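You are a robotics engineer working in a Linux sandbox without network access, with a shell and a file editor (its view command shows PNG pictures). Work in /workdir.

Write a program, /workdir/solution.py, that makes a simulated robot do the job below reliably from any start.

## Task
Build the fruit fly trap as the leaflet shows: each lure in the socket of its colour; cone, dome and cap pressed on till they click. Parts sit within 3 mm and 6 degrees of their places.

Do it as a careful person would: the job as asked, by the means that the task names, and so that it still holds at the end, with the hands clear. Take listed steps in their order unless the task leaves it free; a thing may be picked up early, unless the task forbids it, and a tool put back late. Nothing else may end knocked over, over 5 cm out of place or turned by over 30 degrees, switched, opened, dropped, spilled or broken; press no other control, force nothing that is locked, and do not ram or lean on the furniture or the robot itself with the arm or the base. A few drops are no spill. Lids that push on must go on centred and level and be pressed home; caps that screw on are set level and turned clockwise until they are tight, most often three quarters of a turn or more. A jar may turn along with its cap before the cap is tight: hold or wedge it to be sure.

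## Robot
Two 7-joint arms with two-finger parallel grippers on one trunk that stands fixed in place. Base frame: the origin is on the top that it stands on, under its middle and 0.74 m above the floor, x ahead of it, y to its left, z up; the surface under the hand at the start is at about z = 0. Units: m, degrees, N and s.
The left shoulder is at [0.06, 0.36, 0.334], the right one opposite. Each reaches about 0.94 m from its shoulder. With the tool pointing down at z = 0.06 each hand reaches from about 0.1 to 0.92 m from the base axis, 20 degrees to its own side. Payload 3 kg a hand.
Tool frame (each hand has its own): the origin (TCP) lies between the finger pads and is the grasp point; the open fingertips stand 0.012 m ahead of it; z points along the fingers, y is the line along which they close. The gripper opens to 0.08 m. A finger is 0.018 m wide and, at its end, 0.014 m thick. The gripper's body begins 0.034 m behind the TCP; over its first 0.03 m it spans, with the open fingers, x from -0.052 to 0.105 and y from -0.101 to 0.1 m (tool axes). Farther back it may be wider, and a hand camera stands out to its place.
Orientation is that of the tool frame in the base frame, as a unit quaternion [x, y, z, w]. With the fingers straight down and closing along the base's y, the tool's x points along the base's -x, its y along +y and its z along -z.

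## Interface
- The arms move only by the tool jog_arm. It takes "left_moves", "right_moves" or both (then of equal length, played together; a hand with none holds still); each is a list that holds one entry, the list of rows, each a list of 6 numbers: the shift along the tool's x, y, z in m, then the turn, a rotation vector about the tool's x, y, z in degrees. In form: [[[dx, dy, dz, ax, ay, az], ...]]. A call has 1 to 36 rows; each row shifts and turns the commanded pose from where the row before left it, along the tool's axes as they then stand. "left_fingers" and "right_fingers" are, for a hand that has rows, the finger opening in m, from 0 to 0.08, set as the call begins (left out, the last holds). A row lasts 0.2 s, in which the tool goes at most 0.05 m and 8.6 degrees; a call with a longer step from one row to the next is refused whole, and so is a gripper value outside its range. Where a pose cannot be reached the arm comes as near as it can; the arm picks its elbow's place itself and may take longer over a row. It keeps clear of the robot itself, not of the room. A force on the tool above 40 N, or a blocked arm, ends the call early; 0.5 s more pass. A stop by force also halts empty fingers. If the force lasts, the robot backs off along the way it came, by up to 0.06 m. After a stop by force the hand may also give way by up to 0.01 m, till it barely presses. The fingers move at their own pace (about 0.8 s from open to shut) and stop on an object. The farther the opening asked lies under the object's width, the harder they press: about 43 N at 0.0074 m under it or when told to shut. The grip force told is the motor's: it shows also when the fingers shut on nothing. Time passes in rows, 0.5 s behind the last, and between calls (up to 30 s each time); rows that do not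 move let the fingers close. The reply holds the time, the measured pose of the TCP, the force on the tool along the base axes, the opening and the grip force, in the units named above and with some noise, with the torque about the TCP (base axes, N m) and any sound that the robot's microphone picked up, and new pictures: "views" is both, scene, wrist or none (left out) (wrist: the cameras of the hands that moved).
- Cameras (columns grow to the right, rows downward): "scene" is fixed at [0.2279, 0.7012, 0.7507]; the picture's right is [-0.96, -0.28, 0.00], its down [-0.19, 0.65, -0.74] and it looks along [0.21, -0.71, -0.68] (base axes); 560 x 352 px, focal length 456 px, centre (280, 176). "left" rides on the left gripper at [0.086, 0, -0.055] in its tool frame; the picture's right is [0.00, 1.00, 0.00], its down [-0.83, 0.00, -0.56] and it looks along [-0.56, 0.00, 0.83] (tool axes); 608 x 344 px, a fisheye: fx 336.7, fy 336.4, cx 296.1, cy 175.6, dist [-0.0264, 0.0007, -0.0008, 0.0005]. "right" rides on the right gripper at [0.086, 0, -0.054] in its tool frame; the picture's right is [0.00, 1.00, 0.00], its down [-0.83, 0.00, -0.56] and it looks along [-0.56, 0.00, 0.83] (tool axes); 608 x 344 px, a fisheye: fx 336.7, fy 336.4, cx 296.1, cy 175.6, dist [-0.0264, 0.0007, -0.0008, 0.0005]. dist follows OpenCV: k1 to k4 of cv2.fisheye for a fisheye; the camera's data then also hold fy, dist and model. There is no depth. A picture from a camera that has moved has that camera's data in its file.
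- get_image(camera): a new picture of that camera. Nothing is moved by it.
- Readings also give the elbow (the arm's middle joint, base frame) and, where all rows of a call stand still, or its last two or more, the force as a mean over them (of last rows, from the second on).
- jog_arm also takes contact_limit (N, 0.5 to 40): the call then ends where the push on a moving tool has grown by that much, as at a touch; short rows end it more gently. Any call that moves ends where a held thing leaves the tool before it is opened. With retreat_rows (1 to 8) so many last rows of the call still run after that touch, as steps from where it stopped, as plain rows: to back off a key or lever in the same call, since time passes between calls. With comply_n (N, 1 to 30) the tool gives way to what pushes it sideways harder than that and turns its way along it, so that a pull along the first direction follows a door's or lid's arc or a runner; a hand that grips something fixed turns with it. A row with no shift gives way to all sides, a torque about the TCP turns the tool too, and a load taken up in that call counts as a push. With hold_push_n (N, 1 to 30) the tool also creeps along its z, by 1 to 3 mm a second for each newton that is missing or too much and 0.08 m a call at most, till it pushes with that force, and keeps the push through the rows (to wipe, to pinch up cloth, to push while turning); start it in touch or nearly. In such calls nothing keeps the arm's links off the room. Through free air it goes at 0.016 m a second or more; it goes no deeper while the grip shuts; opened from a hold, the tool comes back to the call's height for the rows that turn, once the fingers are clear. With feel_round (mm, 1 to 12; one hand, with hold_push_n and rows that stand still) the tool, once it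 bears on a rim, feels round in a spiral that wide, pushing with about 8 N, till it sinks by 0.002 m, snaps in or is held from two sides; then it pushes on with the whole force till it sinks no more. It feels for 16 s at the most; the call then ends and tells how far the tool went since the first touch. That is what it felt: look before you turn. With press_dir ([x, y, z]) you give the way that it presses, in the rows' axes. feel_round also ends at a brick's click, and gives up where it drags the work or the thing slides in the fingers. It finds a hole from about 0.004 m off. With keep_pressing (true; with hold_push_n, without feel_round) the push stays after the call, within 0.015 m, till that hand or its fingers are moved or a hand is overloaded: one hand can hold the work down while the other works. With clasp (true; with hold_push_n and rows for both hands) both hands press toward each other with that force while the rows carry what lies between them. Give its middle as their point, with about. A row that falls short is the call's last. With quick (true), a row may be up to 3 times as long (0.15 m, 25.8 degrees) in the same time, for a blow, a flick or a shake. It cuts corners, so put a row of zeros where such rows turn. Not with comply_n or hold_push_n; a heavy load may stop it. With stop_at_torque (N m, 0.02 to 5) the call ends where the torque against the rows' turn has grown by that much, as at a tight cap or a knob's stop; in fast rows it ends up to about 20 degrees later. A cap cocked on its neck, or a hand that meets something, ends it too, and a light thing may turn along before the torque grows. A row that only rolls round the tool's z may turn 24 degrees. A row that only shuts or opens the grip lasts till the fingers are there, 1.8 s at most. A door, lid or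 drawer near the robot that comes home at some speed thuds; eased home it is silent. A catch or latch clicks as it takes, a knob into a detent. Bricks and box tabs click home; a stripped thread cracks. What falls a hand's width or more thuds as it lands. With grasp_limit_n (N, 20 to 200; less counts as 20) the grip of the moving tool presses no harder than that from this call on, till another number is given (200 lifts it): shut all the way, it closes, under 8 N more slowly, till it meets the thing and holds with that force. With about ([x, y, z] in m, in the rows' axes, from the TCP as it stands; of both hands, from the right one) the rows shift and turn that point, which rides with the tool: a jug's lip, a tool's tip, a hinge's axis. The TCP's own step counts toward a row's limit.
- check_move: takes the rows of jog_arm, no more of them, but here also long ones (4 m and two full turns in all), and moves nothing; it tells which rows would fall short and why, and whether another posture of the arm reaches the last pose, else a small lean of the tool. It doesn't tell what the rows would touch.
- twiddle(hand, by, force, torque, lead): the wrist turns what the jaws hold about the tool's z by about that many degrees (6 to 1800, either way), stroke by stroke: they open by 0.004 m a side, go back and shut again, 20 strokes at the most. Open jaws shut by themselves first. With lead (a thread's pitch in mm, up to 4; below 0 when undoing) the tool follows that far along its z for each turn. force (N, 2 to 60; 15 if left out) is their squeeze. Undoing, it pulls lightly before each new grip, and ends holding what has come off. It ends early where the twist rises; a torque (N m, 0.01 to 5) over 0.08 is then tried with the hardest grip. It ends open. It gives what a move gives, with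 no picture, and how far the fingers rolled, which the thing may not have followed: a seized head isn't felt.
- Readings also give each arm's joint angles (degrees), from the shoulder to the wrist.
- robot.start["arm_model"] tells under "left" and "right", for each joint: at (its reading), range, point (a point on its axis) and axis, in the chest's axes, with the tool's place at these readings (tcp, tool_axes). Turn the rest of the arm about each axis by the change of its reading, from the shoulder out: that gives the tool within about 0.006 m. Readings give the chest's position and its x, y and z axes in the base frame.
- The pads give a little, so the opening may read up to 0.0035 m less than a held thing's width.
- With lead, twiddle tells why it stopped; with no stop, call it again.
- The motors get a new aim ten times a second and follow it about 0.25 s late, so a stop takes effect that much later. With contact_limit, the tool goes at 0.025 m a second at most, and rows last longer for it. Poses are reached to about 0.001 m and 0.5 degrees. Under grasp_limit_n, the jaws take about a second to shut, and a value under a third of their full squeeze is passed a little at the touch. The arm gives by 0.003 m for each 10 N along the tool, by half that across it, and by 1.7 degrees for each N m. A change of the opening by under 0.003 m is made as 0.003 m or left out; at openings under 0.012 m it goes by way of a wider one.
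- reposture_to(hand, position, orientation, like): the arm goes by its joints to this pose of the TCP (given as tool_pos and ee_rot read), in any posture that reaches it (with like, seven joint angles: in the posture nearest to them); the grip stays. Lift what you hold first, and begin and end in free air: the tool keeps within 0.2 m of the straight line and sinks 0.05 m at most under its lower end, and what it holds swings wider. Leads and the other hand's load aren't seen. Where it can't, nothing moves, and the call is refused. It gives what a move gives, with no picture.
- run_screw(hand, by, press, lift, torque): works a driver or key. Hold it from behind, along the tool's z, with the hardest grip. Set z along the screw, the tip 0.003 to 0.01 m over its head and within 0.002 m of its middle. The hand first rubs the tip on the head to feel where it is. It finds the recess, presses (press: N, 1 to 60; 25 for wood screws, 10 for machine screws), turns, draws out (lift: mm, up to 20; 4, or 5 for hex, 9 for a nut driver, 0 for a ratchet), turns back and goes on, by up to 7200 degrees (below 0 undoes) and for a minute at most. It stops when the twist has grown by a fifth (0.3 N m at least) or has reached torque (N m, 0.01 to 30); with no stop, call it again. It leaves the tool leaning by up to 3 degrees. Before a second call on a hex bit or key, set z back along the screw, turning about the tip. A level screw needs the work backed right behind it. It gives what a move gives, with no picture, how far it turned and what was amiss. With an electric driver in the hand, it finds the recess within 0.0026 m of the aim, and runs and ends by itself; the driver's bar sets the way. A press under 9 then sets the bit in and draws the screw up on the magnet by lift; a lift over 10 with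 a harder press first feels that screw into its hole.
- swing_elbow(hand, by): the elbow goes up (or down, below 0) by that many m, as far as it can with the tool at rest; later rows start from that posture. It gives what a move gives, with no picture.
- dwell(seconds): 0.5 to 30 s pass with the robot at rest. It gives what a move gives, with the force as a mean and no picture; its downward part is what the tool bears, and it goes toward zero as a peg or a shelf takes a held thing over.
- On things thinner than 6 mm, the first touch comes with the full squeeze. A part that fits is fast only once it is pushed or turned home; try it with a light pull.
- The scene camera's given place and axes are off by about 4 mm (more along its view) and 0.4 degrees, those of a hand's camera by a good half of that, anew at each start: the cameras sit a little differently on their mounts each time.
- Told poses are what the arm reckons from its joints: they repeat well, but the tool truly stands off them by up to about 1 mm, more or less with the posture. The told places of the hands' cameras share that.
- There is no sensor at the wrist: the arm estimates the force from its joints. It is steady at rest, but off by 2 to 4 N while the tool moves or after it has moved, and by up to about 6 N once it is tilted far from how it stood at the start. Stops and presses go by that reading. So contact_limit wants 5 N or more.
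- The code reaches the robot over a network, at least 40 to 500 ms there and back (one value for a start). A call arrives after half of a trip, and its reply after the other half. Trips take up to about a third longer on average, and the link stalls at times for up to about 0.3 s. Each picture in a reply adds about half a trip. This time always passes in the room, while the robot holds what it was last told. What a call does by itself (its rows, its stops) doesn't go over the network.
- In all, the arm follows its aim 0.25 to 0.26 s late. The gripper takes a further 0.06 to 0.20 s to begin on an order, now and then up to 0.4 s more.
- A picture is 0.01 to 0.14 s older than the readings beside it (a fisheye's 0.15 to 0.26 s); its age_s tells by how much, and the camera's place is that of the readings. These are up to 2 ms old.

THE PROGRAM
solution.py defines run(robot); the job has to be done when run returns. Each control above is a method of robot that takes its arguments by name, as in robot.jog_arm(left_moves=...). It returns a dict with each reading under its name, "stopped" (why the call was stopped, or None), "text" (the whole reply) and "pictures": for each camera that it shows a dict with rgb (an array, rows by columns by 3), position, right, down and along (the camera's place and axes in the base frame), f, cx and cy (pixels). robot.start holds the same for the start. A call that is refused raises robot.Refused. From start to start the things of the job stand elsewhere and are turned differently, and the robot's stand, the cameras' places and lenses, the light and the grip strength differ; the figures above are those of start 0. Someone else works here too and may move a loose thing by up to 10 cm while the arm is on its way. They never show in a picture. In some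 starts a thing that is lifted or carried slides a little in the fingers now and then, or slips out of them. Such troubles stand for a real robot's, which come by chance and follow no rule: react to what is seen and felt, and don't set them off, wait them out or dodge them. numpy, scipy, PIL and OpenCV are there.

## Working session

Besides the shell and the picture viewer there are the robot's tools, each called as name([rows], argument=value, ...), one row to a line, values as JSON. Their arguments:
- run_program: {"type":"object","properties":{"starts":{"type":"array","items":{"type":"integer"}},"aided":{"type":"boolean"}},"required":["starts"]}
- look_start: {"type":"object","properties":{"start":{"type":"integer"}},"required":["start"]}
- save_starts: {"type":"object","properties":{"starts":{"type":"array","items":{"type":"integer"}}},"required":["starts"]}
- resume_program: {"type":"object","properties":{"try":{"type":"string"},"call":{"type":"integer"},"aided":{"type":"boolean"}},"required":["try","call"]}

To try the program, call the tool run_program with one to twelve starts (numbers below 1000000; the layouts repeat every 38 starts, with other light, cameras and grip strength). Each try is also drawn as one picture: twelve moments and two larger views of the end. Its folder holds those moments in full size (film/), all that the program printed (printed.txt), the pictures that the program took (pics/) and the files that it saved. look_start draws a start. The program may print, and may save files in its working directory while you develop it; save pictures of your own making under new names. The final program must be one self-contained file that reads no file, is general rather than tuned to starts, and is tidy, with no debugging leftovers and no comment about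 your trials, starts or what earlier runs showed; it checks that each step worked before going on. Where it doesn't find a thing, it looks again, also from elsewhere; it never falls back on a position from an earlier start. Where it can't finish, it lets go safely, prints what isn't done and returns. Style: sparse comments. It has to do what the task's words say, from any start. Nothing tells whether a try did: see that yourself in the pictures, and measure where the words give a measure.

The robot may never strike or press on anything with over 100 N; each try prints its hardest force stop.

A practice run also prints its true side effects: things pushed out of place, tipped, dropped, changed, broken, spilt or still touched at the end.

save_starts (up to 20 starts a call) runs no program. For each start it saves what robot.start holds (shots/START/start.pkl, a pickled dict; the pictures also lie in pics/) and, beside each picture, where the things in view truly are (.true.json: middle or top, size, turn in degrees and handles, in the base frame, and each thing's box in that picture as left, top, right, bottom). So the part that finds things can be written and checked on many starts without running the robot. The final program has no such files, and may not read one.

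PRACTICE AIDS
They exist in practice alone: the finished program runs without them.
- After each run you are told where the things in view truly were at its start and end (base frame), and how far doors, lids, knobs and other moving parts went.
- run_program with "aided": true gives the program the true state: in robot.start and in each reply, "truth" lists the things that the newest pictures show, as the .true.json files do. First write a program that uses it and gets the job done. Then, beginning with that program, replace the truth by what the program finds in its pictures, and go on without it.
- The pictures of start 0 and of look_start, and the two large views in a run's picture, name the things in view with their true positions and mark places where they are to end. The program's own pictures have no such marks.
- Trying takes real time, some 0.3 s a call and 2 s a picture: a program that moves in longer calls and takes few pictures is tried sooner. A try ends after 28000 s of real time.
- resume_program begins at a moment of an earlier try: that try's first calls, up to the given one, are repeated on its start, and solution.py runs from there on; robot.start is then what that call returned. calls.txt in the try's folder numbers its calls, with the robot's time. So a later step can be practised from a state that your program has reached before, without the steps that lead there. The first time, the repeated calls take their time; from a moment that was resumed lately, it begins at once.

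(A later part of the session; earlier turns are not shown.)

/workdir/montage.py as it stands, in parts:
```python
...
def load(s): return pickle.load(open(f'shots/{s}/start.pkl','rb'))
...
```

View /workdir/pics/a.png

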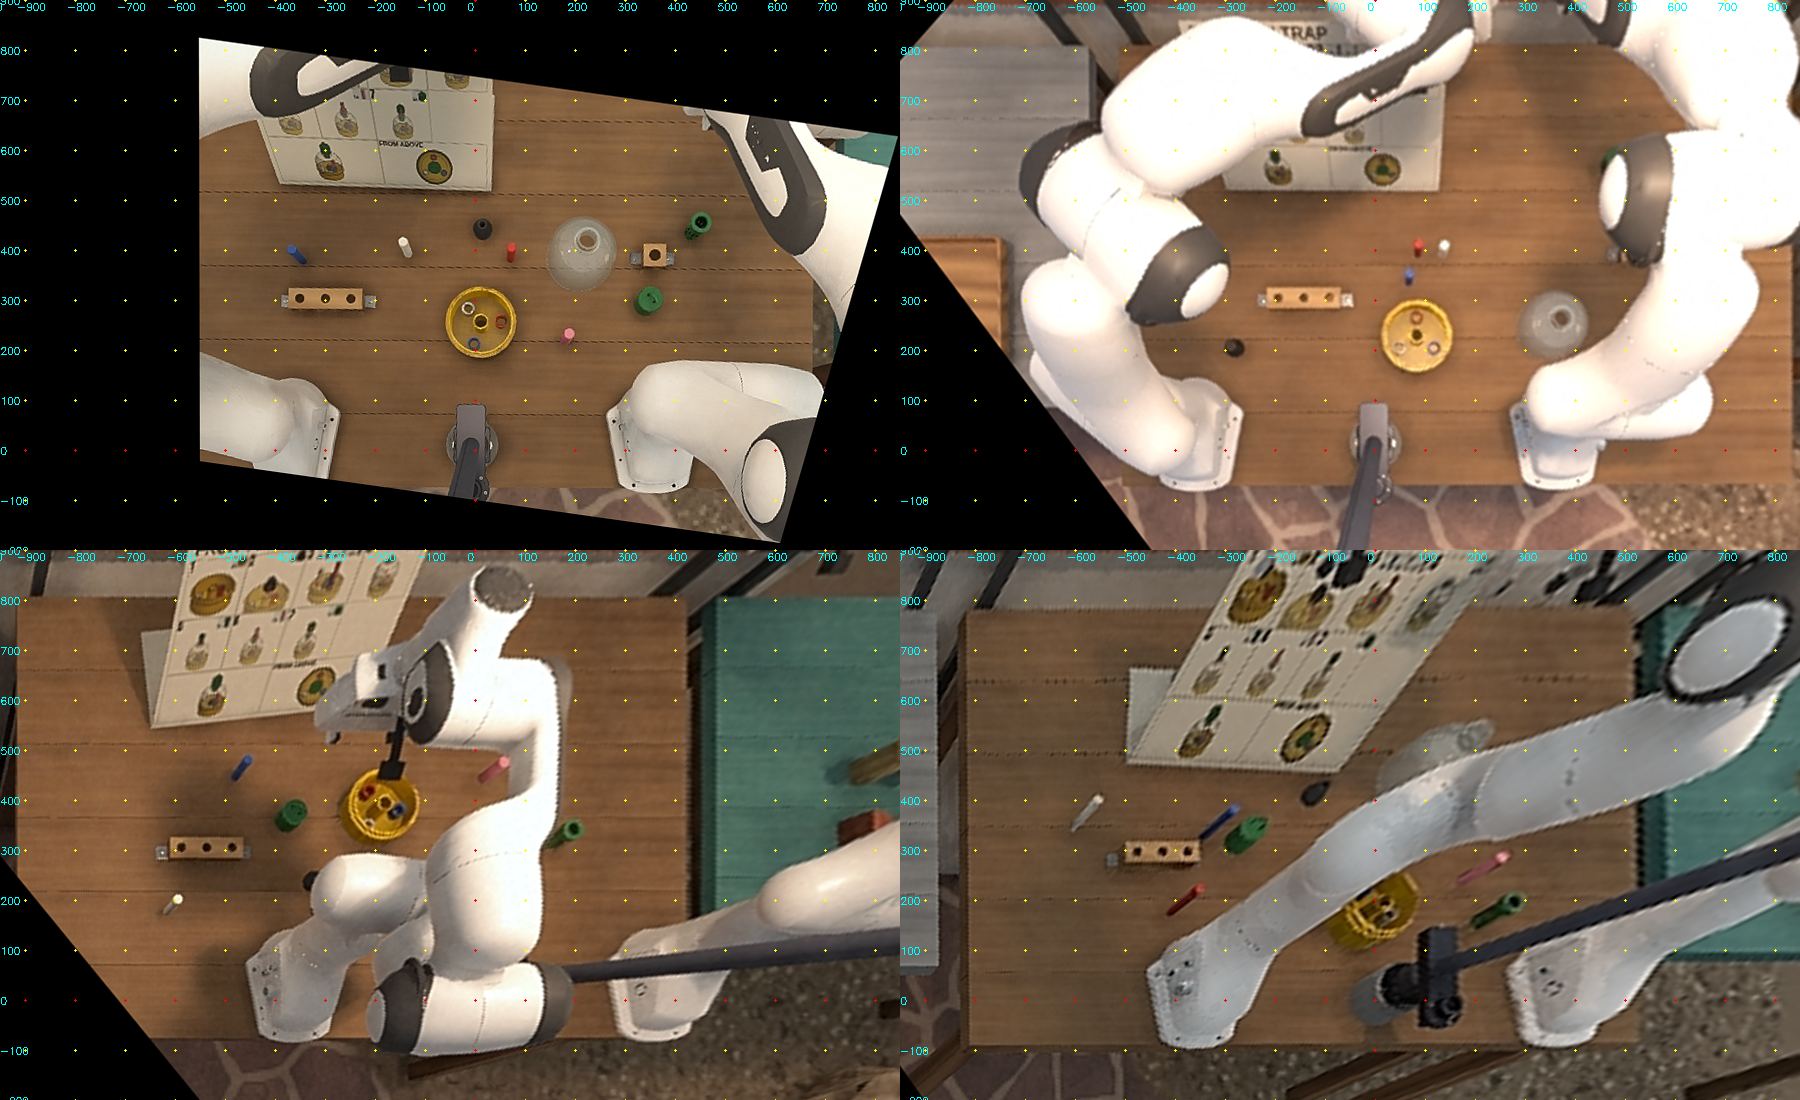

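View /workdir/pics/b.png

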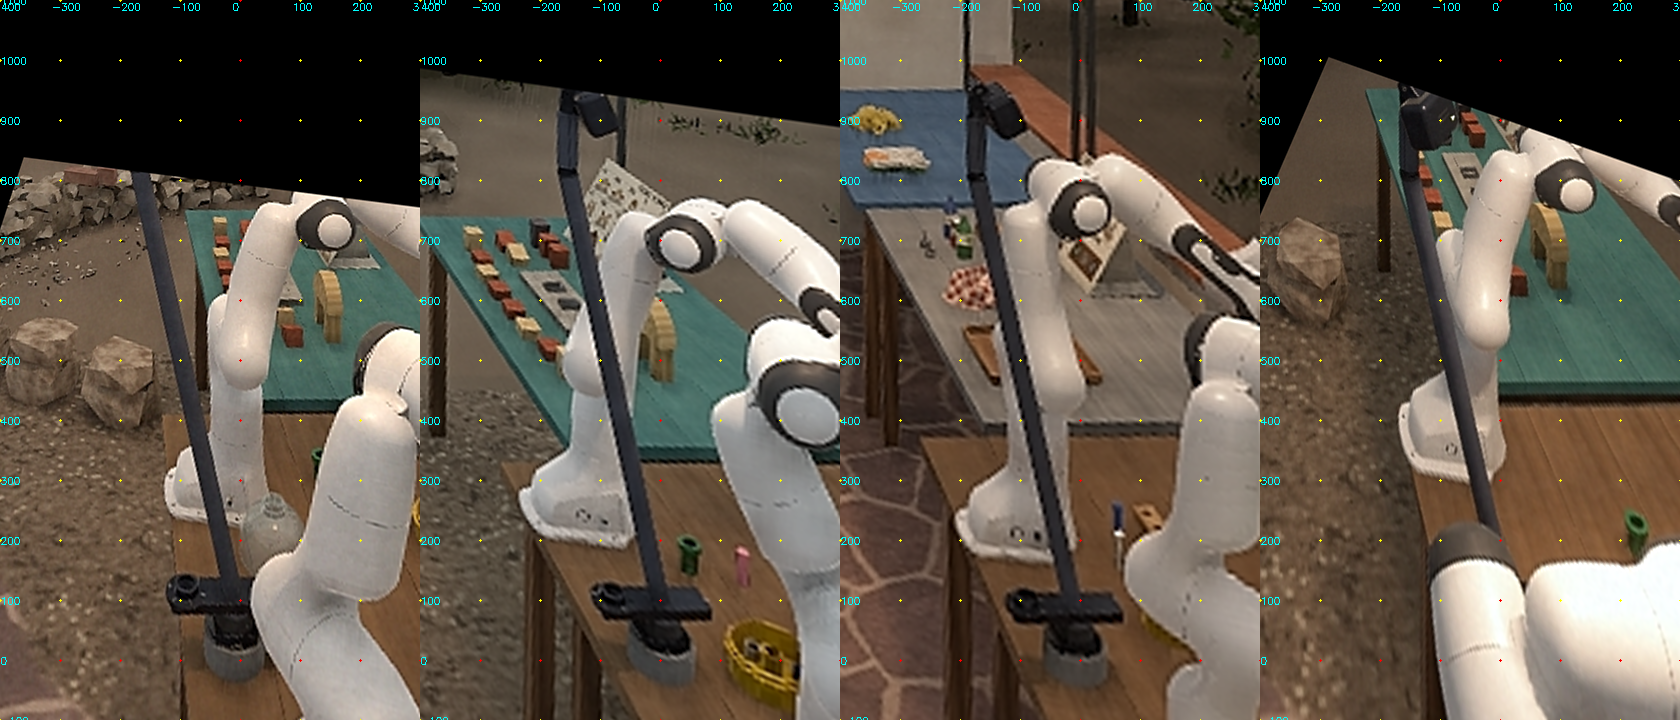

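```bash
cd /workdir; mkdir -p src; cat > src/a_head.py <<'E'
"""Builds the fruit fly trap: cone, three lures, dome, wick cage, wick, cap."""
from dataclasses import dataclass, field, replace

import cv2
import numpy as np
from scipy.ndimage import map_coordinates
from scipy.sparse.csgraph import dijkstra
from scipy.spatial.transform import Rotation

HANDS = ("left", "right")
UP = np.array([0.0, 0.0, 1.0])
TOOL_DOWN = np.diag([-1.0, 1.0, -1.0])


def norm(v):
    return np.sqrt((np.asarray(v) ** 2).sum(-1))


def unit(v):
    return v / np.maximum(norm(v), 1e-12)[..., None]


def dot(a, b):
    return (a * b).sum(-1)


def turn(axis, degrees):
    return Rotation.from_rotvec(np.multiply.outer(np.radians(degrees), axis)).as_matrix()


def hand_down(yaw=0.0, pitch=0.0):
    return turn(UP, yaw) @ TOOL_DOWN @ turn([0, 1, 0], pitch)


def frame_about(axis):
    """A rotation whose z is the axis and whose y is level."""
    side = np.cross(UP, axis)
    side = unit(side) if norm(side) > 1e-6 else np.array([0.0, 1.0, 0.0])
    return np.column_stack([np.cross(side, axis), side, axis])


def angle_between(a, b):
    return np.degrees(np.arccos(np.clip(dot(a, b), -1, 1)))


E
cat > src/b_arm.py <<'E'
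# ---------------------------------------------------------------- arms

# The chain is the right arm's; the left arm is its mirror image.
UPPER_ARM, FOREARM, ELBOW_SET, WRIST_SET, TOOL_LENGTH = 0.316, 0.384, 0.0825, 0.088, 0.207
SHOULDER = np.array([0.06, -0.36, 0.334])
CHAIN = [(0, 0, 0), (0, 0, -1), (0, UPPER_ARM, 1), (ELBOW_SET, 0, 1),
         (-ELBOW_SET, FOREARM, -1), (0, 0, 1), (WRIST_SET, TOOL_LENGTH, 1)]
MIRROR = {"left": np.array([1.0, -1.0, 1.0]), "right": np.ones(3)}
READING_SIGN = np.array([1, 1, 1, -1, 1, -1, 1])
READING_ZERO = np.array([0, 0, 0, 0, 0, 180, 180])
Q_LOW = np.radians([-164, -99, -164, -174, -164, 1, -29])
Q_HIGH = np.radians([164, 99, 164, -6, 164, 213, 299])
PARKED = np.radians([-25, -30, 0, -105, 0, 80, 155])

# Spheres (x, y, z, radius) that fill each link, in the link's frame.
LINK_SPHERES = [
    [(0, -.075, 0, .058), (0, -.03, 0, .058), (0, -.025, -.065, .056), (0, 0, -.12, .058), (0, 0, -.17, .058)],
    [(0, 0, .03, .058), (0, 0, .075, .058), (0, -.065, .025, .056), (0, -.12, 0, .058), (0, -.17, 0, .058)],
    [(0, 0, -.1, .058), (.025, .015, -.06, .055), (.08, .06, 0, .053), (.08, .02, 0, .053)],
    [(0, 0, .02, .053), (0, 0, .06, .053), (-.055, .05, .02, .055), (-.0825, .1, 0, .058)],
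    [(0, 0, -.23, .058), (0, .025, -.19, .052), (0, .06, -.145, .038), (0, .08, -.105, .034),
     (0, .087, -.06, .04), (0, .08, 0, .05), (0, .04, 0, .05)],
    [(0, 0, -.005, .05), (.045, 0, 0, .05), (.088, .035, 0, .05), (.088, -.015, 0, .046)],
    [(0, 0, -.135, .048), (-.02, -.066, -.128, .025), (.02, -.066, -.128, .025), (0, 0, -.1, .038)],
]
LINK_OF = np.concatenate([[i] * len(spheres) for i, spheres in enumerate(LINK_SPHERES)])
LINK_BALLS = np.concatenate(LINK_SPHERES)
HAND_BODY = np.array(
    [(x, y, -.043, .009) for x in (-.012, .012) for y in np.linspace(-.093, .093, 17)]
    + [(0, y, z, .023) for z in (-.062, -.092) for y in np.linspace(-.082, .082, 7)]
    + [(-.041, y, z, .015) for y in (-.01, .01) for z in (-.056, -.07)]
    + [(.092, y, -.065, .02) for y in (-.009, .009)] + [(.065, 0, -.078, .012), (.043, 0, -.087, .012)])


def finger_spheres(opening):
    half = ([(x, y, z, .005) for x in (-.004, .004) for y in (.005, .01) for z in (.007, -.001)]
            + [(0, .014, -.012, .009), (0, .018, -.024, .01)])
    return np.array([(x, side * (y + opening / 2), z, r) for side in (-1, 1) for x, y, z, r in half])


def carried(spheres, p, R):
    """Centres (n, m, 3) of spheres that ride on the frames p, R."""
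    return p[:, None] + spheres[:, :3] @ R.transpose(0, 2, 1)


def link_frames(hand, q):
    q = np.atleast_2d(q)
    x, y, z = (np.tile(e, (len(q), 1)) for e in np.eye(3))
    p, places, axes = SHOULDER, [], []
    for i, (a, d, twist) in enumerate(CHAIN):
        if twist:
            y, z = twist * z, -twist * y
        p = p + a * x + d * z
        c, s = np.cos(q[:, i:i + 1]), np.sin(q[:, i:i + 1])
        x, y = c * x + s * y, c * y - s * x
        places.append(p)
        axes.append(np.stack([x, y, z], -1))
    return np.stack(places, 1) * MIRROR[hand], np.stack(axes, 1) * MIRROR[hand][:, None]


def tool_pose(hand, q):
    places, axes = link_frames(hand, q)
    return places[:, -1], axes[:, -1] * MIRROR[hand]


def link_centres(hand, q):
    places, axes = link_frames(hand, q)
    return places[:, LINK_OF] + (axes[:, LINK_OF] @ LINK_BALLS[:, :3, None])[..., 0]


def robot_spheres(hand, q, opening):
    """Centres and radii of one whole arm."""
    tool = np.vstack([HAND_BODY, finger_spheres(opening)])
    centres = np.vstack([link_centres(hand, q)[0], carried(tool, *tool_pose(hand, q))[0]])
    return centres, np.r_[LINK_BALLS[:, 3], tool[:, 3]]


def inverse_kinematics(hand, p, R, q7):
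    """Postures (n, 4 k, 7) for n poses and k angles of the last joint; NaN where there is none."""
    m = MIRROR[hand]
    p, R = (p * m)[:, None], (R * m * m[:, None])[:, None]
    q7 = np.broadcast_to(q7, (len(p), np.shape(q7)[-1]))
    x6 = R[..., 0] * np.cos(q7)[..., None] - R[..., 1] * np.sin(q7)[..., None]
    y6 = -R[..., 2]
    span = p + TOOL_LENGTH * y6 - WRIST_SET * x6 - SHOULDER
    upper, fore = np.hypot(UPPER_ARM, ELBOW_SET), np.hypot(FOREARM, ELBOW_SET)
    found = []
    with np.errstate(invalid="ignore"):
        q4 = (np.arccos((upper ** 2 + fore ** 2 - dot(span, span)) / (2 * upper * fore))
              + np.arctan2(UPPER_ARM, ELBOW_SET) + np.arctan2(FOREARM, ELBOW_SET) - 2 * np.pi)
        c4, s4 = np.cos(q4)[..., None], np.sin(q4)[..., None]
        along = FOREARM - ELBOW_SET * s4 + UPPER_ARM * c4
        across = ELBOW_SET * (c4 - 1) + UPPER_ARM * s4
        a, b = dot(span, x6), dot(span, y6)
        for wrist in (1, -1):
            q6 = (np.arctan2(a, b) + wrist * np.arccos(along[..., 0] / np.hypot(a, b)) + 1) % (2 * np.pi) - 1
            c6, s6 = np.cos(q6)[..., None], np.sin(q6)[..., None]
            z5, x5 = x6 * s6 + y6 * c6, x6 * c6 - y6 * s6
            x4 = unit((span - along * z5) * np.sign(across))
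            q5 = np.arctan2(-dot(x5, np.cross(x4, z5)), dot(x5, x4))
            x3, z3 = x4 * c4 - z5 * s4, x4 * s4 + z5 * c4
            for shoulder in (1, -1):
                q1 = np.arctan2(shoulder * z3[..., 1], shoulder * z3[..., 0])
                q2 = shoulder * np.arccos(z3[..., 2])
                z2 = np.stack([-np.sin(q1), np.cos(q1), 0 * q1], -1)
                q3 = np.arctan2(dot(x3, z2), dot(x3, np.cross(z2, z3)))
                found.append(np.stack([q1, q2, q3, q4, q5, q6, q7], -1))
    return np.concatenate(found, 1)


def posture_cost(q):
    """Low for an upright arm that is far from its joint limits; infinite outside them."""
    room = np.degrees(np.minimum(q - Q_LOW, Q_HIGH - q))
    tight = np.maximum(0, 1 - room / [25, 20, 25, 12, 25, 20, 25]) ** 2
    stretched = np.maximum(0, np.degrees(q[..., 3]) + 45) / 15
    twisted = 0.25 * q[..., 2] ** 2 + 0.3 * q[..., 4] ** 2 + 0.1 * q[..., 0] ** 2
    cost = 4 * tight.sum(-1) + stretched ** 2 + twisted + np.maximum(0, np.abs(q[..., 1]) - 1.2) * 2
    return np.where((room > 2.5).all(-1), cost, np.inf)


E
cat > src/c_world.py <<'E'
# ---------------------------------------------------------------- parts and obstacles

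BOWL, CONE, DOME, CAGE, WICK, CAP = "bowl", "cone", "dome", "cage", "wick", "cap"
RED, WHITE, BLUE = "red lure", "white lure", "blue lure"
LURES = (RED, WHITE, BLUE)
SOCKET_ANGLE = {RED: 90, WHITE: 210, BLUE: 330}
SOCKET_CIRCLE = 0.040

# Each part as stacked rings (inner radius, outer radius, bottom, top).
BULK = {
    BOWL: [(.058, .068, 0, .048), (0, .052, 0, .025), (0, .015, 0, .045)],
    CONE: [(0, .019, 0, .014), (0, .017, 0, .022), (0, .013, 0, .030)],
    DOME: [(0, .067, 0, .058), (0, .061, 0, .068), (0, .055, 0, .075), (0, .045, 0, .081),
           (0, .033, 0, .086), (0, .0245, 0, .108)],
    CAGE: [(0, .019, .040, .054), (0, .015, 0, .054)],
    WICK: [(0, .010, 0, .060)],
    CAP: [(0, .0245, 0, .042), (0, .013, 0, .057)],
    **{lure: [(0, .0085, 0, .064)] for lure in LURES},
}


@dataclass
class Pose:
    """Where a round part is: the middle of its underside, its axis and, for the bowl, its turn."""
    foot: np.ndarray
    axis: np.ndarray = field(default_factory=UP.copy)
    yaw: float = 0.0

    def at(self, height):
        return self.foot + height * self.axis

    def into_base(self, p, R):
        return replace(self, foot=p + R @ self.foot, axis=R @ self.axis)

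    def into_tool(self, p, R):
        return replace(self, foot=R.T @ (self.foot - p), axis=R.T @ self.axis)


def load_spheres(name, pose):
    """Spheres that wrap a held part."""
    if name == DOME:
        ring = np.linspace(0, 2 * np.pi, 16, endpoint=False)
        balls = [(.052 * np.cos(a), .052 * np.sin(a), z, .017) for a in ring for z in (.014, .045)]
        balls.append((0, 0, .045, .045))
    else:
        radius, height = np.max(BULK[name], 0)[[1, 3]]
        balls = [(0, 0, z, radius * 1.1) for z in np.linspace(.7 * radius, height - radius, 6)]
    balls = np.array(balls)
    return np.column_stack([pose.foot + balls[:, :3] @ frame_about(pose.axis).T, balls[:, 3]])


def box(centre, half, R=np.eye(3)):
    return np.array(centre, float), np.array(half, float), R


# The robot's own feet and the camera post between them.
POST = Pose(np.array([-.01, 0, .1]), unit(np.array([-.155, 0, .71])))
FIXED_RINGS = [(Pose(np.zeros(3)), (0, .052, 0, .09)), (POST, (0, .022, 0, .95))] + [
    (Pose(SHOULDER * MIRROR[hand] * [1, 1, 0]), ring)
    for hand in HANDS for ring in ((0, .076, 0, .08), (0, .062, 0, .15))]
FIXED_BOXES = [box([-.018, 0, .098], [.095, .032, .02]), box([-.12, 0, .9], [.07, .1, .07])] + [
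    box(np.array(centre) * MIRROR[hand], half) for hand in HANDS
    for centre, half in (([-.005, -.36, .012], [.095, .095, .014]), ([-.01, -.36, .04], [.075, .07, .045]))]
ROOM_FRONT, ROOM_SIDE, ROOM_LOW = 0.86, 0.88, 0.42


class Obstacles:
    """Distances to all that one arm has to keep clear of."""

    def __init__(self, parts, boxes, other_arm):
        rings = [(pose, ring) for name, pose in parts.items() for ring in BULK[name]]
        self.rings = [(pose, ring, 0.0) for pose, ring in rings] + [(pose, ring, .008) for pose, ring in FIXED_RINGS]
        self.boxes = [(*b, 0.0) for b in boxes] + [(*b, .008) for b in FIXED_BOXES]
        self.other_arm = other_arm

    def distance(self, X, radii):
        """Least gap of each row of spheres (n, m, 3), the table left out."""
        gap = np.minimum(ROOM_FRONT - X[..., 0], np.maximum(ROOM_SIDE - np.abs(X[..., 1]), X[..., 2] - ROOM_LOW))
        low, high = X.min((0, 1)) - .13, X.max((0, 1)) + .13
        for pose, (inner, outer, bottom, top), pad in self.rings:
            ends = np.array([pose.at(bottom), pose.at(top)])
            if (ends.min(0) - outer > high).any() or (ends.max(0) + outer < low).any():
                continue
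            d = X - pose.foot
            z = d @ pose.axis
            r = np.sqrt(np.maximum(dot(d, d) - z * z, 0))
            out = np.hypot(np.maximum(np.maximum(r - outer, inner - r), 0),
                           np.maximum(np.maximum(z - top, bottom - z), 0))
            gap = np.minimum(gap, out - pad)
        for centre, half, R, pad in self.boxes:
            reach = np.abs(R) @ half
            if (centre - reach < high).all() and (centre + reach > low).all():
                gap = np.minimum(gap, norm(np.maximum(np.abs((X - centre) @ R) - half, 0)) - pad)
        centres, sizes = self.other_arm
        near = ((centres + sizes[:, None] > low) & (centres - sizes[:, None] < high)).all(1)
        if near.any():
            gap = np.minimum(gap, (pair_distances(X, centres[near]) - sizes[near]).min(-1) - .015)
        return (gap - radii).min(-1)

    def hand_gap(self, p, R, opening, load=None):
        """Clearance of the hand, and of what it holds, at the poses p, R."""
        fingers = finger_spheres(opening)
        spheres = np.vstack([HAND_BODY, fingers] + ([] if load is None else [load]))
        X = carried(spheres, p, R)
        height = X[..., 2] - spheres[:, 3]
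        height[:, :len(HAND_BODY)] -= .004
        height[:, len(HAND_BODY):] += .012  # fingertips and load work right down to the table
        return np.minimum(self.distance(X, spheres[:, 3]), height.min(1))

    def arm_gap(self, hand, q, load=None):
        """Clearance of the links from the room and of the arm from itself."""
        X, radii = link_centres(hand, q), LINK_BALLS[:, 3]
        moving, root, far = LINK_OF >= 2, LINK_OF <= 1, LINK_OF >= 4
        gap = self.distance(X[:, moving], radii[moving]) - .008
        gap = np.minimum(gap, (X[:, moving, 2] - radii[moving]).min(1) - .04)
        tool = np.vstack([HAND_BODY[::2], finger_spheres(.06)[::5]] + ([] if load is None else [load]))
        T = carried(tool, *tool_pose(hand, q))
        pairs = [(X[:, far], radii[far], root, .004), (T, tool[:, 3], LINK_OF <= 2, .008),
                 (T, tool[:, 3], (LINK_OF == 3) | (LINK_OF == 4), 0.0)]
        for centres, sizes, others, pad in pairs:
            apart = pair_distances(centres, X[:, others]) - sizes[:, None] - radii[others]
            gap = np.minimum(gap, apart.min((1, 2)) - pad)
        return gap


def pair_distances(A, B):
    squares = dot(A, A)[..., None] + dot(B, B)[..., None, :] - 2 * A @ np.swapaxes(B, -1, -2)
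    return np.sqrt(np.maximum(squares, 0))


E
cat > src/d_plan.py <<'E'
# ---------------------------------------------------------------- planning

LAST_JOINT = np.linspace(Q_LOW[6], Q_HIGH[6], 66)


def gap_cost(gap, least, easy):
    return np.where(gap > least, 5 * np.maximum(0, (easy - gap) / (easy - least)) ** 2, np.inf)


def best_postures(hand, obstacles, p, R, near=None, pull=0.1, load=None, tries=5):
    """The best free posture for each pose, and its cost."""
    n = len(p)
    close = near is not None and pull >= 1
    q7 = near[:, 6:] + np.radians(np.linspace(-30, 30, 25)) if close else LAST_JOINT
    Q = inverse_kinematics(hand, p, R, q7)
    cost = posture_cost(Q)
    if near is not None:
        cost = cost + pull * np.nan_to_num(((Q - near[:, None]) ** 2).sum(-1))
    order = np.argsort(cost, 1)[:, (np.arange(tries) ** 1.6).astype(int)]
    Q, cost = np.take_along_axis(Q, order[..., None], 1), np.take_along_axis(cost, order, 1)
    valid = np.isfinite(cost)
    if valid.any():
        cost[valid] += gap_cost(obstacles.arm_gap(hand, Q[valid], load), .003, .03)
    best = cost.argmin(1)
    return np.nan_to_num(Q[np.arange(n), best]), cost[np.arange(n), best]


def posture_along(hand, obstacles, p, R, shifts, near=None, load=None):
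    """Postures at the poses p and, one from the other, at the poses shifted from them; the worst cost."""
    q, cost = best_postures(hand, obstacles, p, R, near, load=load)
    chain = [q]
    for shift in shifts:
        q, step = best_postures(hand, obstacles, p + shift, R, chain[-1], 2.0, load)
        cost = np.maximum(cost, step)
        chain.append(q)
    return chain, cost


def find_route(hand, obstacles, start, goal, opening, load, rng, barred=()):
    """Joint waypoints from start to goal, by a lazily checked roadmap; None if there is no way."""
    def gaps(q):
        p, R = tool_pose(hand, q)
        return np.minimum(obstacles.hand_gap(p, R, opening, load), obstacles.arm_gap(hand, q, load) + .012)

    ends = np.array([start, goal])
    end_p, end_R = tool_pose(hand, ends)
    end_gap = gaps(ends) - .004

    def free(q):
        p, R = tool_pose(hand, q)
        away = norm(p[:, None] - end_p) + .15 * norm((R[:, None] - end_R).reshape(len(q), 2, 9))
        return gaps(q) > np.minimum(.03, (end_gap + .12 * away).min(1))

    def passable(a, b):
        if any(np.abs(a - u).max() + np.abs(b - v).max() < .15 for u, v in barred):
            return False
        share = np.linspace(0, 1, 3 + int(np.abs(b - a).sum() / .06))[:, None]
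        q = a + (b - a) * share
        p = tool_pose(hand, q)[0]
        stray = norm(p - p[0] - (p[-1] - p[0]) * share).max()
        return stray < .14 and p[:, 2].min() > min(p[0, 2], p[-1, 2]) - .03 and free(q).all()

    if passable(start, goal):
        return [goal]
    nodes = [start, goal]
    for rise in (.04, .08, .14, .22):
        q, cost = best_postures(hand, obstacles, end_p + rise * UP, end_R, ends, 1.0, load)
        nodes += list(q[np.isfinite(cost)])
    seeds = np.array(nodes + [PARKED])
    for spread in (.12, .3, .5):
        a, b = seeds[rng.integers(len(seeds), size=(2, 110))]
        q = a + (b - a) * rng.random((110, 1)) + rng.normal(0, spread, (110, 7))
        q = q[np.isfinite(posture_cost(q))]
        nodes += list(q[free(q)])
        N = np.array(nodes)
        p = tool_pose(hand, N)[0]
        length = (norm((N[:, None] - N) * [1, 1, .7, .8, .5, .5, .25]) + 3 * norm(p[:, None] - p) + .25
                  + .6 * (p[:, None, 2] + p[:, 2]))
        checked = set()
        for _ in range(250):
            total, before = dijkstra(length, indices=0, return_predecessors=True)
            if not np.isfinite(total[1]):
                break
            path = [1]
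            while path[0]:
                path.insert(0, before[path[0]])
            for edge in zip(path, path[1:]):
                if edge not in checked and not passable(N[edge[0]], N[edge[1]]):
                    length[edge] = length[edge[::-1]] = np.inf
                    break
                checked.add(edge)
            else:
                return list(N[path[1:]])
    return None


E
cat > dev/exp3.py <<'E'
import pickle
NAMES = {'trap bowl':BOWL,'black entry cone':CONE,'clear dome':DOME,'green wick cage':CAGE,'pink wick':WICK,'green hanger cap':CAP,RED:RED,WHITE:WHITE,BLUE:BLUE}
def leaflet_boxes(c, yaw):
    Rz = turn(UP, yaw+90); out=[]
    R = Rz @ turn([0,1,0], 35)
    foot = np.array([c[0],c[1],0]) + Rz @ [-.0965,0,0]
    return [box(foot + R @ [.03,0,.16], [.032,.212,.165], R), box(foot+Rz@[.1,0,0],[.1,.212,.01],Rz)]
class X:
    def __init__(s, robot):
        s.r=robot; s.last=robot.start; s.parts={}; s.boxes=[]; s.open={h:.08 for h in HANDS}; s.load={h:None for h in HANDS}; s.rng=np.random.default_rng(0); s.T={}; s.n=0
        s.absorb(robot.start)
    def absorb(s, r):
        for t in r.get('truth',[]):
            c=np.array(t['centre'])
            if t['name']=='leaflet': s.boxes=leaflet_boxes(c,t['yaw'])
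            else:
                n=NAMES[t['name']]; s.T[n]=t; s.parts[n]=Pose(c-UP*t['size'][2]/2, yaw=t['yaw'])
    def q(s,h): return np.radians(READING_SIGN*np.array(s.last[h+'_joint angles'])+READING_ZERO)
    def pose(s,h): return np.array(s.last[h+'_tool_pos']), Rotation.from_quat(s.last[h+'_ee_rot']).as_matrix()
    def obs(s,h,skip=()):
        o='left' if h=='right' else 'right'
        return Obstacles({n:p for n,p in s.parts.items() if n not in skip}, s.boxes, robot_spheres(o,s.q(o),.08))
    def travel(s,h,q,skip=()):
        route=find_route(h,s.obs(h,skip),s.q(h),q,s.open[h],s.load[h],s.rng)
        for w in route:
            p,R=tool_pose(h,w); t=s.last['time']
            s.last=s.r.reposture_to(hand=h,position=p[0].tolist(),orientation=Rotation.from_matrix(R[0]).as_quat().tolist(),like=((np.degrees(w)-READING_ZERO)*READING_SIGN).tolist())
            print(' hop',h,p[0].round(3),'dt %.1f'%(s.last['time']-t),'qerr',np.degrees(s.q(h)-w).round(),s.last['stopped'] or '')
    def jog(s,h,p,R=None,step=.02,still=0,fingers=None,**kw):
        p0,R0=s.pose(h); R=R0 if R is None else R
        rv=Rotation.from_matrix(R0.T@R).as_rotvec(); n=int(max(1,np.ceil(norm(p-p0)/step),np.ceil(np.degrees(norm(rv))/6)))
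        rows=[np.r_[(R0@Rotation.from_rotvec(rv*i/n).as_matrix()).T@(p-p0)/n,np.degrees(rv)/n].tolist() for i in range(n)]+[[0.]*6]*still
        return s.rows(h,rows,fingers,**kw)
    def rows(s,h,rows,fingers=None,**kw):
        if fingers is not None: kw[h+'_fingers']=fingers; s.open[h]=fingers
        s.last=s.r.jog_arm(**{h+'_moves':[rows]},**kw); s.absorb(s.last); return s.last
    def snap(s,h,tag):
        s.rows(h,[[0.]*6]*2,views='wrist')
        pickle.dump(dict(pic=s.last['pictures'][h],read={k:v for k,v in s.last.items() if k!='pictures'}),open(f'{tag}.pkl','wb'))
    def say(s,h,tag):
        r=s.last; extra=[l for l in r['text'].split('\n') if not l.startswith(('left_','right_','chest','time','left joints','right joints'))]
        print(tag,'t',r['time'],r[h+'_tool_pos'],'F',r[h+'_ft_force'],r.get(h+'_mean force',''),'w',r[h+'_grip_width'],r[h+'_finger_force'],extra)
    def options(s,h,p,opening,skip=(),load=None):
        yaw=np.arange(0,360,15.); R=hand_down(yaw); P=np.tile(p,(len(yaw),1)); ob=s.obs(h,skip)
        g=np.min([ob.hand_gap(P+d*UP,R,opening) for d in (0,.02,.05)],0)
        ch,c=posture_along(h,ob,P,R,[.04*UP,.08*UP]); c=c+gap_cost(g,.002,.02); i=c.argmin()
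        return c[i],R[i],ch[-1][i]
def run(robot):
    x=X(robot); x.travel('left',PARKED); x.travel('right',PARKED); x.absorb(robot.get_image(camera='scene'))
    G={CONE:.0135,DOME:.1,CAGE:.054,WICK:.057,CAP:.032,RED:.06,WHITE:.06,BLUE:.06}
    W={CONE:.038,DOME:.049,CAGE:.038,WICK:.02,CAP:.049,RED:.017,WHITE:.017,BLUE:.017}
    top={CONE:.045,DOME:.048,CAGE:.15,WICK:.165,CAP:.175,RED:.048,WHITE:.048,BLUE:.048}
    low={CONE:.03,DOME:.035,CAGE:.105,WICK:.108,CAP:.135,RED:.002,WHITE:.002,BLUE:.002}
    def target(n):
        b=x.parts[BOWL]; t=b.foot*[1,1,0]
        if n in LURES: t=t+turn(UP,b.yaw+SOCKET_ANGLE[n])@[SOCKET_CIRCLE,0,0]
        return t
    for n in [CONE,RED,WHITE,BLUE,DOME,CAGE,WICK,CAP]:
        print('=====',n); w=min(.08,W[n]+.028)
        o={h:(x.options(h,x.parts[n].at(G[n]),w),x.options(h,target(n)+UP*(low[n]+G[n]),W[n]+.01,skip=(n,))) for h in HANDS}
        h=min(HANDS,key=lambda h:o[h][0][0]+o[h][1][0]); print(h,{h:(o[h][0][0],o[h][1][0]) for h in HANDS})
        x.travel(h,o[h][0][2]); x.rows(h,[[0.]*6],w); x.snap(h,n+'_hover')
        c,R,q=x.options(h,x.parts[n].at(G[n]),w); x.travel(h,q); x.snap(h,n+'_hover2')
        q0=x.q(h); x.jog(h,x.parts[n].at(G[n]),R,contact_limit=10); print('q',np.degrees(q0).round(),np.degrees(x.q(h)).round()); x.say(h,'down')
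        x.rows(h,[[0.]*6]*5,0.0,grasp_limit_n=200 if n in (CONE,DOME,CAP) else 25); x.snap(h,n+'_grip'); x.say(h,'grip'); x.open[h]=W[n]
        p,R=x.pose(h); x.load[h]=load_spheres(n,x.parts[n].into_tool(p,R))
        x.jog(h,p+.09*UP); x.snap(h,n+'_lift'); print(x.T[n],x.pose(h)[0])
        c,R,q=x.options(h,target(n)+UP*(low[n]+G[n]),W[n]+.01,skip=(n,))
        x.travel(h,q,(n,)); x.snap(h,n+'_over'); print(x.T[n],x.pose(h)[0])
        x.jog(h,target(n)+UP*(top[n]+G[n]+.008),R); x.snap(h,n+'_near'); print(x.T[n],x.T[BOWL],x.pose(h)[0])
        x.jog(h,target(n)+UP*(low[n]+G[n]-.03),R,step=.004,contact_limit=7); x.say(h,'touch'); x.snap(h,n+'_touch'); x.say(h,' '); print(x.T[n])
        if n in (CONE,DOME,CAP):
            for i in range(14):
                x.rows(h,[[0,0,.0015,0,0,0]]+[[0.]*6]*2); x.say(h,'press')
                if x.last['stopped']: break
        else:
            x.rows(h,[[0.]*6]*10,hold_push_n=10); x.say(h,'push')
        x.snap(h,n+'_in'); x.say(h,'in'); print(x.T[n],x.T[BOWL])
        x.rows(h,[[0.]*6]*3,W[n]+.012); x.say(h,'open'); x.load[h]=None
        x.jog(h,x.pose(h)[0]+.08*UP); x.snap(h,n+'_done'); print(x.T[n],x.T[BOWL])
        x.travel(h,PARKED)
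E
cat src/[a-d]_*.py dev/exp3.py > solution.py
```

```text
(no output)
```

run_program(starts=[7,22,24], aided=true)

```text
start 7: the program crashed; ended at 241 s after 144 calls; force stops 2, the hardest at 45 N; side effects: none; picture: runs/006_start7/film.png
truly, at the start (base frame, m): trap bowl middle [0.237, -0.015, 0.024], turned -170.0 degrees; red lure middle [0.372, -0.073, 0.032], turned 145.0 degrees; white lure middle [0.381, 0.132, 0.032], turned -84.0 degrees; blue lure middle [0.365, 0.341, 0.032], turned -132.0 degrees; green wick cage middle [0.426, -0.434, 0.027], turned -38.0 degrees; pink wick middle [0.212, -0.183, 0.03], turned 131.0 degrees; black entry cone middle [0.429, -0.016, 0.015], turned -42.0 degrees; clear dome middle [0.373, -0.209, 0.054], turned 176.0 degrees; green hanger cap middle [0.285, -0.344, 0.028], turned 41.0 degrees; leaflet middle [0.607, 0.174, 0.133], turned -92.0 degrees
truly, at the end (base frame, m): trap bowl middle [0.236, -0.015, 0.024], turned -170.0 degrees; red lure middle [0.244, -0.054, 0.036], turned 145.0 degrees; white lure middle [0.267, 0.01, 0.036], turned 157.0 degrees; blue lure middle [0.199, -0.002, 0.036], turned 47.0 degrees; green wick cage middle [0.426, -0.434, 0.027], turned -38.0 degrees; pink wick middle [0.212, -0.183, 0.03], turned 131.0 degrees; black entry cone middle [0.236, -0.015, 0.049], turned 49.0 degrees; clear dome middle [0.236, -0.015, 0.094], turned -154.0 degrees; green hanger cap middle [0.285, -0.344, 0.028], turned 41.0 degrees
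 so far: 1, the hardest at 42 N']
press t 225.4 [0.2366, -0.015, 0.1404] F [-5.4, -6.2, 24.7] [-5.36, -6.43, 24.62] w 0.0483 31.3 ['stops so far: 1, the hardest at 42 N']
press t 226.6 [0.2366, -0.0148, 0.14] F [-5.7, -7.0, 26.4] [-5.53, -6.77, 26.23] w 0.0483 31.0 ['stops so far: 1, the hardest at 42 N']
press t 227.8 [0.2366, -0.0149, 0.1399] F [-6.3, -7.7, 29.1] [-6.21, -7.76, 29.16] w 0.0483 31.1 ['stops so far: 1, the hardest at 42 N']
press t 229.1 [0.2367, -0.0148, 0.1397] F [-7.1, -7.2, 34.5] [-7.1, -7.43, 34.41] w 0.0483 31.7 ['stops so far: 1, the hardest at 42 N']
press t 230.3 [0.2367, -0.0143, 0.1367] F [-2.6, 0.4, 0.5] [-5.45, -5.5, 31.2] w 0.0483 30.9 ['stops so far: 2, the hardest at 45 N', 'stopped in row 3 (right hand): the force on the tool passed its limit at 45 N (the readings are from after the stop); the commanded pose is now the measured one']
in t 231.3 [0.2367, -0.0143, 0.1367] F [-2.1, 0.4, -0.5] [-2.24, 0.4, 0.24] w 0.0483 30.9 ['stops so far: 2, the hardest at 45 N']
{'name': 'clear dome', 'centre': [0.236, -0.015, 0.094], 'size': [0.134, 0.134, 0.108], 'yaw': -154.0, 'tilt': 0, 'foot_top_z': [0.04, 0.148]} {'name': 'trap bowl', 'centre': [0.236, -0.015, 0.024], 'size': [0.136, 0.136, 0.048], 'yaw': -170.0, 'tilt': 0, 'foot_top_z': [0.0, 0.048]}
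open t 233.0 [0.2367, -0.0143, 0.1366] F [-2.4, 0.2, 0.0] [-2.27, 0.19, 0.0] w 0.0612 0.0 ['stops so far: 2, the hardest at 45 N']
{'name': 'clear dome', 'centre': [0.236, -0.015, 0.094], 'size': [0.134, 0.134, 0.108], 'yaw': -154.0, 'tilt': 0, 'foot_top_z': [0.04, 0.148]} {'name': 'trap bowl', 'centre': [0.236, -0.015, 0.024], 'size': [0.136, 0.136, 0.048], 'yaw': -170.0, 'tilt': 0, 'foot_top_z': [0.0, 0.048]}
 hop right [ 0.326 -0.177  0.284] dt 1.9 qerr [ 1. -0. -1. -0. -0.  0.  1.] 
 hop right [ 0.394 -0.516  0.629] dt 3.6 qerr [ 3. -0. -2. -0. -1.  0.  1.] 
===== cage
left {'left': (np.float64(inf), np.float64(inf)), 'right': (np.float64(0.6031662459094009), np.float64(inf))}
Traceback (most recent call last):
  File "solution.py", line 453, in run
    x.travel(h,o[h][0][2]); x.rows(h,[[0.]*6],w); x.snap(h,n+'_hover')
    ~~~~~~~~^^^^^^^^^^^^^^
  File "solution.py", line 416, in travel
    for w in route:
             ^^^^^
TypeError: 'NoneType' object is not iterable

start 22: the program crashed; ended at 101 s after 65 calls; force stops 1, the hardest at 44 N; side effects: none; picture: runs/006_start22/film.png
truly, at the start (base frame, m): trap bowl middle [0.221, 0.095, 0.024], turned 140.0 degrees; red lure middle [0.44, 0.203, 0.032], turned 133.0 degrees; green wick cage middle [0.216, -0.288, 0.027], turned 49.0 degrees; pink wick middle [0.454, -0.198, 0.03], turned -60.0 degrees; black entry cone middle [0.507, 0.234, 0.015], turned 54.0 degrees; clear dome middle [0.325, -0.149, 0.054], turned -122.0 degrees; green hanger cap middle [0.461, 0.018, 0.028], turned 127.0 degrees; leaflet middle [0.665, 0.206, 0.133], turned -87.0 degrees
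truly, at the end (base frame, m): trap bowl middle [0.222, 0.099, 0.024], turned 141.0 degrees; red lure middle [0.197, 0.068, 0.036], turned 118.0 degrees; white lure middle [0.177, 0.257, 0.032], turned -27.0 degrees; blue lure middle [0.21, 0.346, 0.032], turned -94.0 degrees; green wick cage middle [0.216, -0.288, 0.027], turned 49.0 degrees; pink wick middle [0.454, -0.198, 0.03], turned -60.0 degrees; black entry cone middle [0.222, 0.099, 0.049], turned 71.0 degrees; clear dome middle [0.325, -0.149, 0.054], turned -122.0 degrees; green hanger cap middle [0.461, 0.018, 0.028], turned 127.0 degrees; leaflet middle [0.665, 0.206, 0.133], turned -87.0 degrees
hardest at 44 N']
{'name': 'red lure', 'centre': [0.197, 0.068, 0.036], 'size': [0.017, 0.017, 0.064], 'yaw': 117.0, 'tilt': 1, 'foot_top_z': [0.004, 0.068]}
push t 87.9 [0.1974, 0.0684, 0.0631] F [-0.5, -0.8, 10.3] [-0.52, -0.67, 9.32] w 0.0162 22.4 ['stops so far: 1, the hardest at 44 N']
in t 88.9 [0.1974, 0.0684, 0.0631] F [-0.5, -0.7, 10.3] [-0.53, -0.76, 10.35] w 0.0162 22.5 ['stops so far: 1, the hardest at 44 N']
{'name': 'red lure', 'centre': [0.197, 0.068, 0.036], 'size': [0.017, 0.017, 0.064], 'yaw': 118.0, 'tilt': 1, 'foot_top_z': [0.004, 0.068]} {'name': 'trap bowl', 'centre': [0.222, 0.099, 0.024], 'size': [0.136, 0.136, 0.048], 'yaw': 141.0, 'tilt': 0, 'foot_top_z': [0.0, 0.048]}
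open t 90.7 [0.1973, 0.0685, 0.0631] F [-0.2, 0.6, -0.1] [-0.17, 0.65, 0.02] w 0.029 0.0 ['stops so far: 1, the hardest at 44 N']
{'name': 'red lure', 'centre': [0.197, 0.068, 0.036], 'size': [0.017, 0.017, 0.064], 'yaw': 118.0, 'tilt': 0, 'foot_top_z': [0.004, 0.068]} {'name': 'trap bowl', 'centre': [0.222, 0.099, 0.024], 'size': [0.136, 0.136, 0.048], 'yaw': 141.0, 'tilt': 0, 'foot_top_z': [0.0, 0.048]}
 hop right [ 0.324 -0.078  0.29 ] dt 1.9 qerr [-0. -0.  0. -0.  0.  0.  0.] 
 hop right [ 0.394 -0.516  0.629] dt 3.0 qerr [ 1. -0. -0. -0. -0.  0.  0.] 
===== white lure
left {'left': (np.float64(inf), np.float64(8.06062175633541)), 'right': (np.float64(inf), np.float64(3.9324318640055442))}
 hop left [0.52  0.184 0.413] dt 2.7 qerr [-1.  0.  1.  0.  0. -1.  0.] 
Traceback (most recent call last):
  File "solution.py", line 453, in run
    x.travel(h,o[h][0][2]); x.rows(h,[[0.]*6],w); x.snap(h,n+'_hover')
    ~~~~~~~~^^^^^^^^^^^^^^
  File "solution.py", line 418, in travel
    s.last=s.r.reposture_to(hand=h,position=p[0].tolist(),orientation=Rotation.from_matrix(R[0]).as_quat().tolist(),like=((np.degrees(w)-READING_ZERO)*READING_SIGN).tolist())
           ~~~~~~~~~~~~~~~~^^^^^^^^^^^^^^^^^^^^^^^^^^^^^^^^^^^^^^^^^^^^^^^^^^^^^^^^^^^^^^^^^^^^^^^^^^^^^^^^^^^^^^^^^^^^^^^^^^^^^^^^^^^^^^^^^^^^^^^^^^^^^^^^^^^^^^^^^^^^^^^^^^^
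Refused: it found no way there; nothing moved

start 24: the program crashed; ended at 148 s after 88 calls; force stops 1, the hardest at 44 N; side effects: none; picture: runs/006_start24/film.png
truly, at the start (base frame, m): trap bowl middle [0.196, 0.052, 0.024], turned -68.0 degrees; red lure middle [0.292, 0.176, 0.032], turned 104.0 degrees; white lure middle [0.389, 0.172, 0.032], turned -16.0 degrees; blue lure middle [0.2, 0.27, 0.032], turned 61.0 degrees; green wick cage middle [0.473, -0.211, 0.027], turned 64.0 degrees; pink wick middle [0.342, -0.191, 0.03], turned -44.0 degrees; black entry cone middle [0.377, -0.018, 0.015], turned -116.0 degrees; clear dome middle [0.213, -0.217, 0.054], turned -166.0 degrees; green hanger cap middle [0.457, 0.023, 0.028], turned 18.0 degrees; leaflet middle [0.618, 0.14, 0.133], turned -89.0 degrees
truly, at the end (base frame, m): trap bowl middle [0.197, 0.052, 0.024], turned -68.0 degrees; red lure middle [0.234, 0.067, 0.036], turned -107.0 degrees; white lure middle [0.165, 0.077, 0.036], turned 74.0 degrees; blue lure middle [0.2, 0.27, 0.032], turned 61.0 degrees; green wick cage middle [0.473, -0.211, 0.027], turned 64.0 degrees; pink wick middle [0.342, -0.191, 0.03], turned -44.0 degrees; black entry cone middle [0.197, 0.052, 0.049], turned 152.0 degrees; clear dome middle [0.213, -0.217, 0.054], turned -166.0 degrees; green hanger cap middle [0.457, 0.023, 0.028], turned 18.0 degrees; leaflet middle [0.618, 0.14, 0.133], turned -89.0 degrees
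hardest at 44 N']
{'name': 'white lure', 'centre': [0.165, 0.077, 0.036], 'size': [0.017, 0.017, 0.064], 'yaw': 74.0, 'tilt': 1, 'foot_top_z': [0.004, 0.068]}
push t 134.3 [0.1644, 0.0784, 0.0644] F [0.9, -2.4, 9.8] [0.77, -2.33, 9.65] w 0.0164 21.3 ['stops so far: 1, the hardest at 44 N']
in t 135.3 [0.1644, 0.0785, 0.0644] F [0.8, -2.4, 9.8] [0.82, -2.38, 9.75] w 0.0164 21.6 ['stops so far: 1, the hardest at 44 N']
{'name': 'white lure', 'centre': [0.165, 0.078, 0.036], 'size': [0.017, 0.017, 0.064], 'yaw': 74.0, 'tilt': 1, 'foot_top_z': [0.004, 0.068]} {'name': 'trap bowl', 'centre': [0.197, 0.052, 0.024], 'size': [0.136, 0.136, 0.048], 'yaw': -68.0, 'tilt': 0, 'foot_top_z': [0.0, 0.048]}
open t 137.2 [0.1643, 0.0784, 0.0643] F [3.0, -0.3, -0.9] [2.98, -0.31, -0.76] w 0.0294 0.1 ['stops so far: 1, the hardest at 44 N']
{'name': 'white lure', 'centre': [0.165, 0.077, 0.036], 'size': [0.017, 0.017, 0.064], 'yaw': 74.0, 'tilt': 0, 'foot_top_z': [0.004, 0.068]} {'name': 'trap bowl', 'centre': [0.197, 0.052, 0.024], 'size': [0.136, 0.136, 0.048], 'yaw': -68.0, 'tilt': 0, 'foot_top_z': [0.0, 0.048]}
 hop right [ 0.309 -0.064  0.295] dt 2.2 qerr [ 1. -0. -1. -0. -0.  0.  0.] 
 hop right [ 0.394 -0.516  0.629] dt 3.1 qerr [ 2.  0. -1.  0. -0. -0.  0.] 
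===== blue lure
left {'left': (np.float64(inf), np.float64(4.357822277506985)), 'right': (np.float64(inf), np.float64(4.140820457630161))}
 hop left [0.531 0.241 0.208] dt 2.7 qerr [ 4.  1. -4. -0. -1.  1.  0.] 
Traceback (most recent call last):
  File "solution.py", line 453, in run
    x.travel(h,o[h][0][2]); x.rows(h,[[0.]*6],w); x.snap(h,n+'_hover')
    ~~~~~~~~^^^^^^^^^^^^^^
  File "solution.py", line 418, in travel
    s.last=s.r.reposture_to(hand=h,position=p[0].tolist(),orientation=Rotation.from_matrix(R[0]).as_quat().tolist(),like=((np.degrees(w)-READING_ZERO)*READING_SIGN).tolist())
           ~~~~~~~~~~~~~~~~^^^^^^^^^^^^^^^^^^^^^^^^^^^^^^^^^^^^^^^^^^^^^^^^^^^^^^^^^^^^^^^^^^^^^^^^^^^^^^^^^^^^^^^^^^^^^^^^^^^^^^^^^^^^^^^^^^^^^^^^^^^^^^^^^^^^^^^^^^^^^^^^^^^
Refused: it found no way there; nothing moved
```

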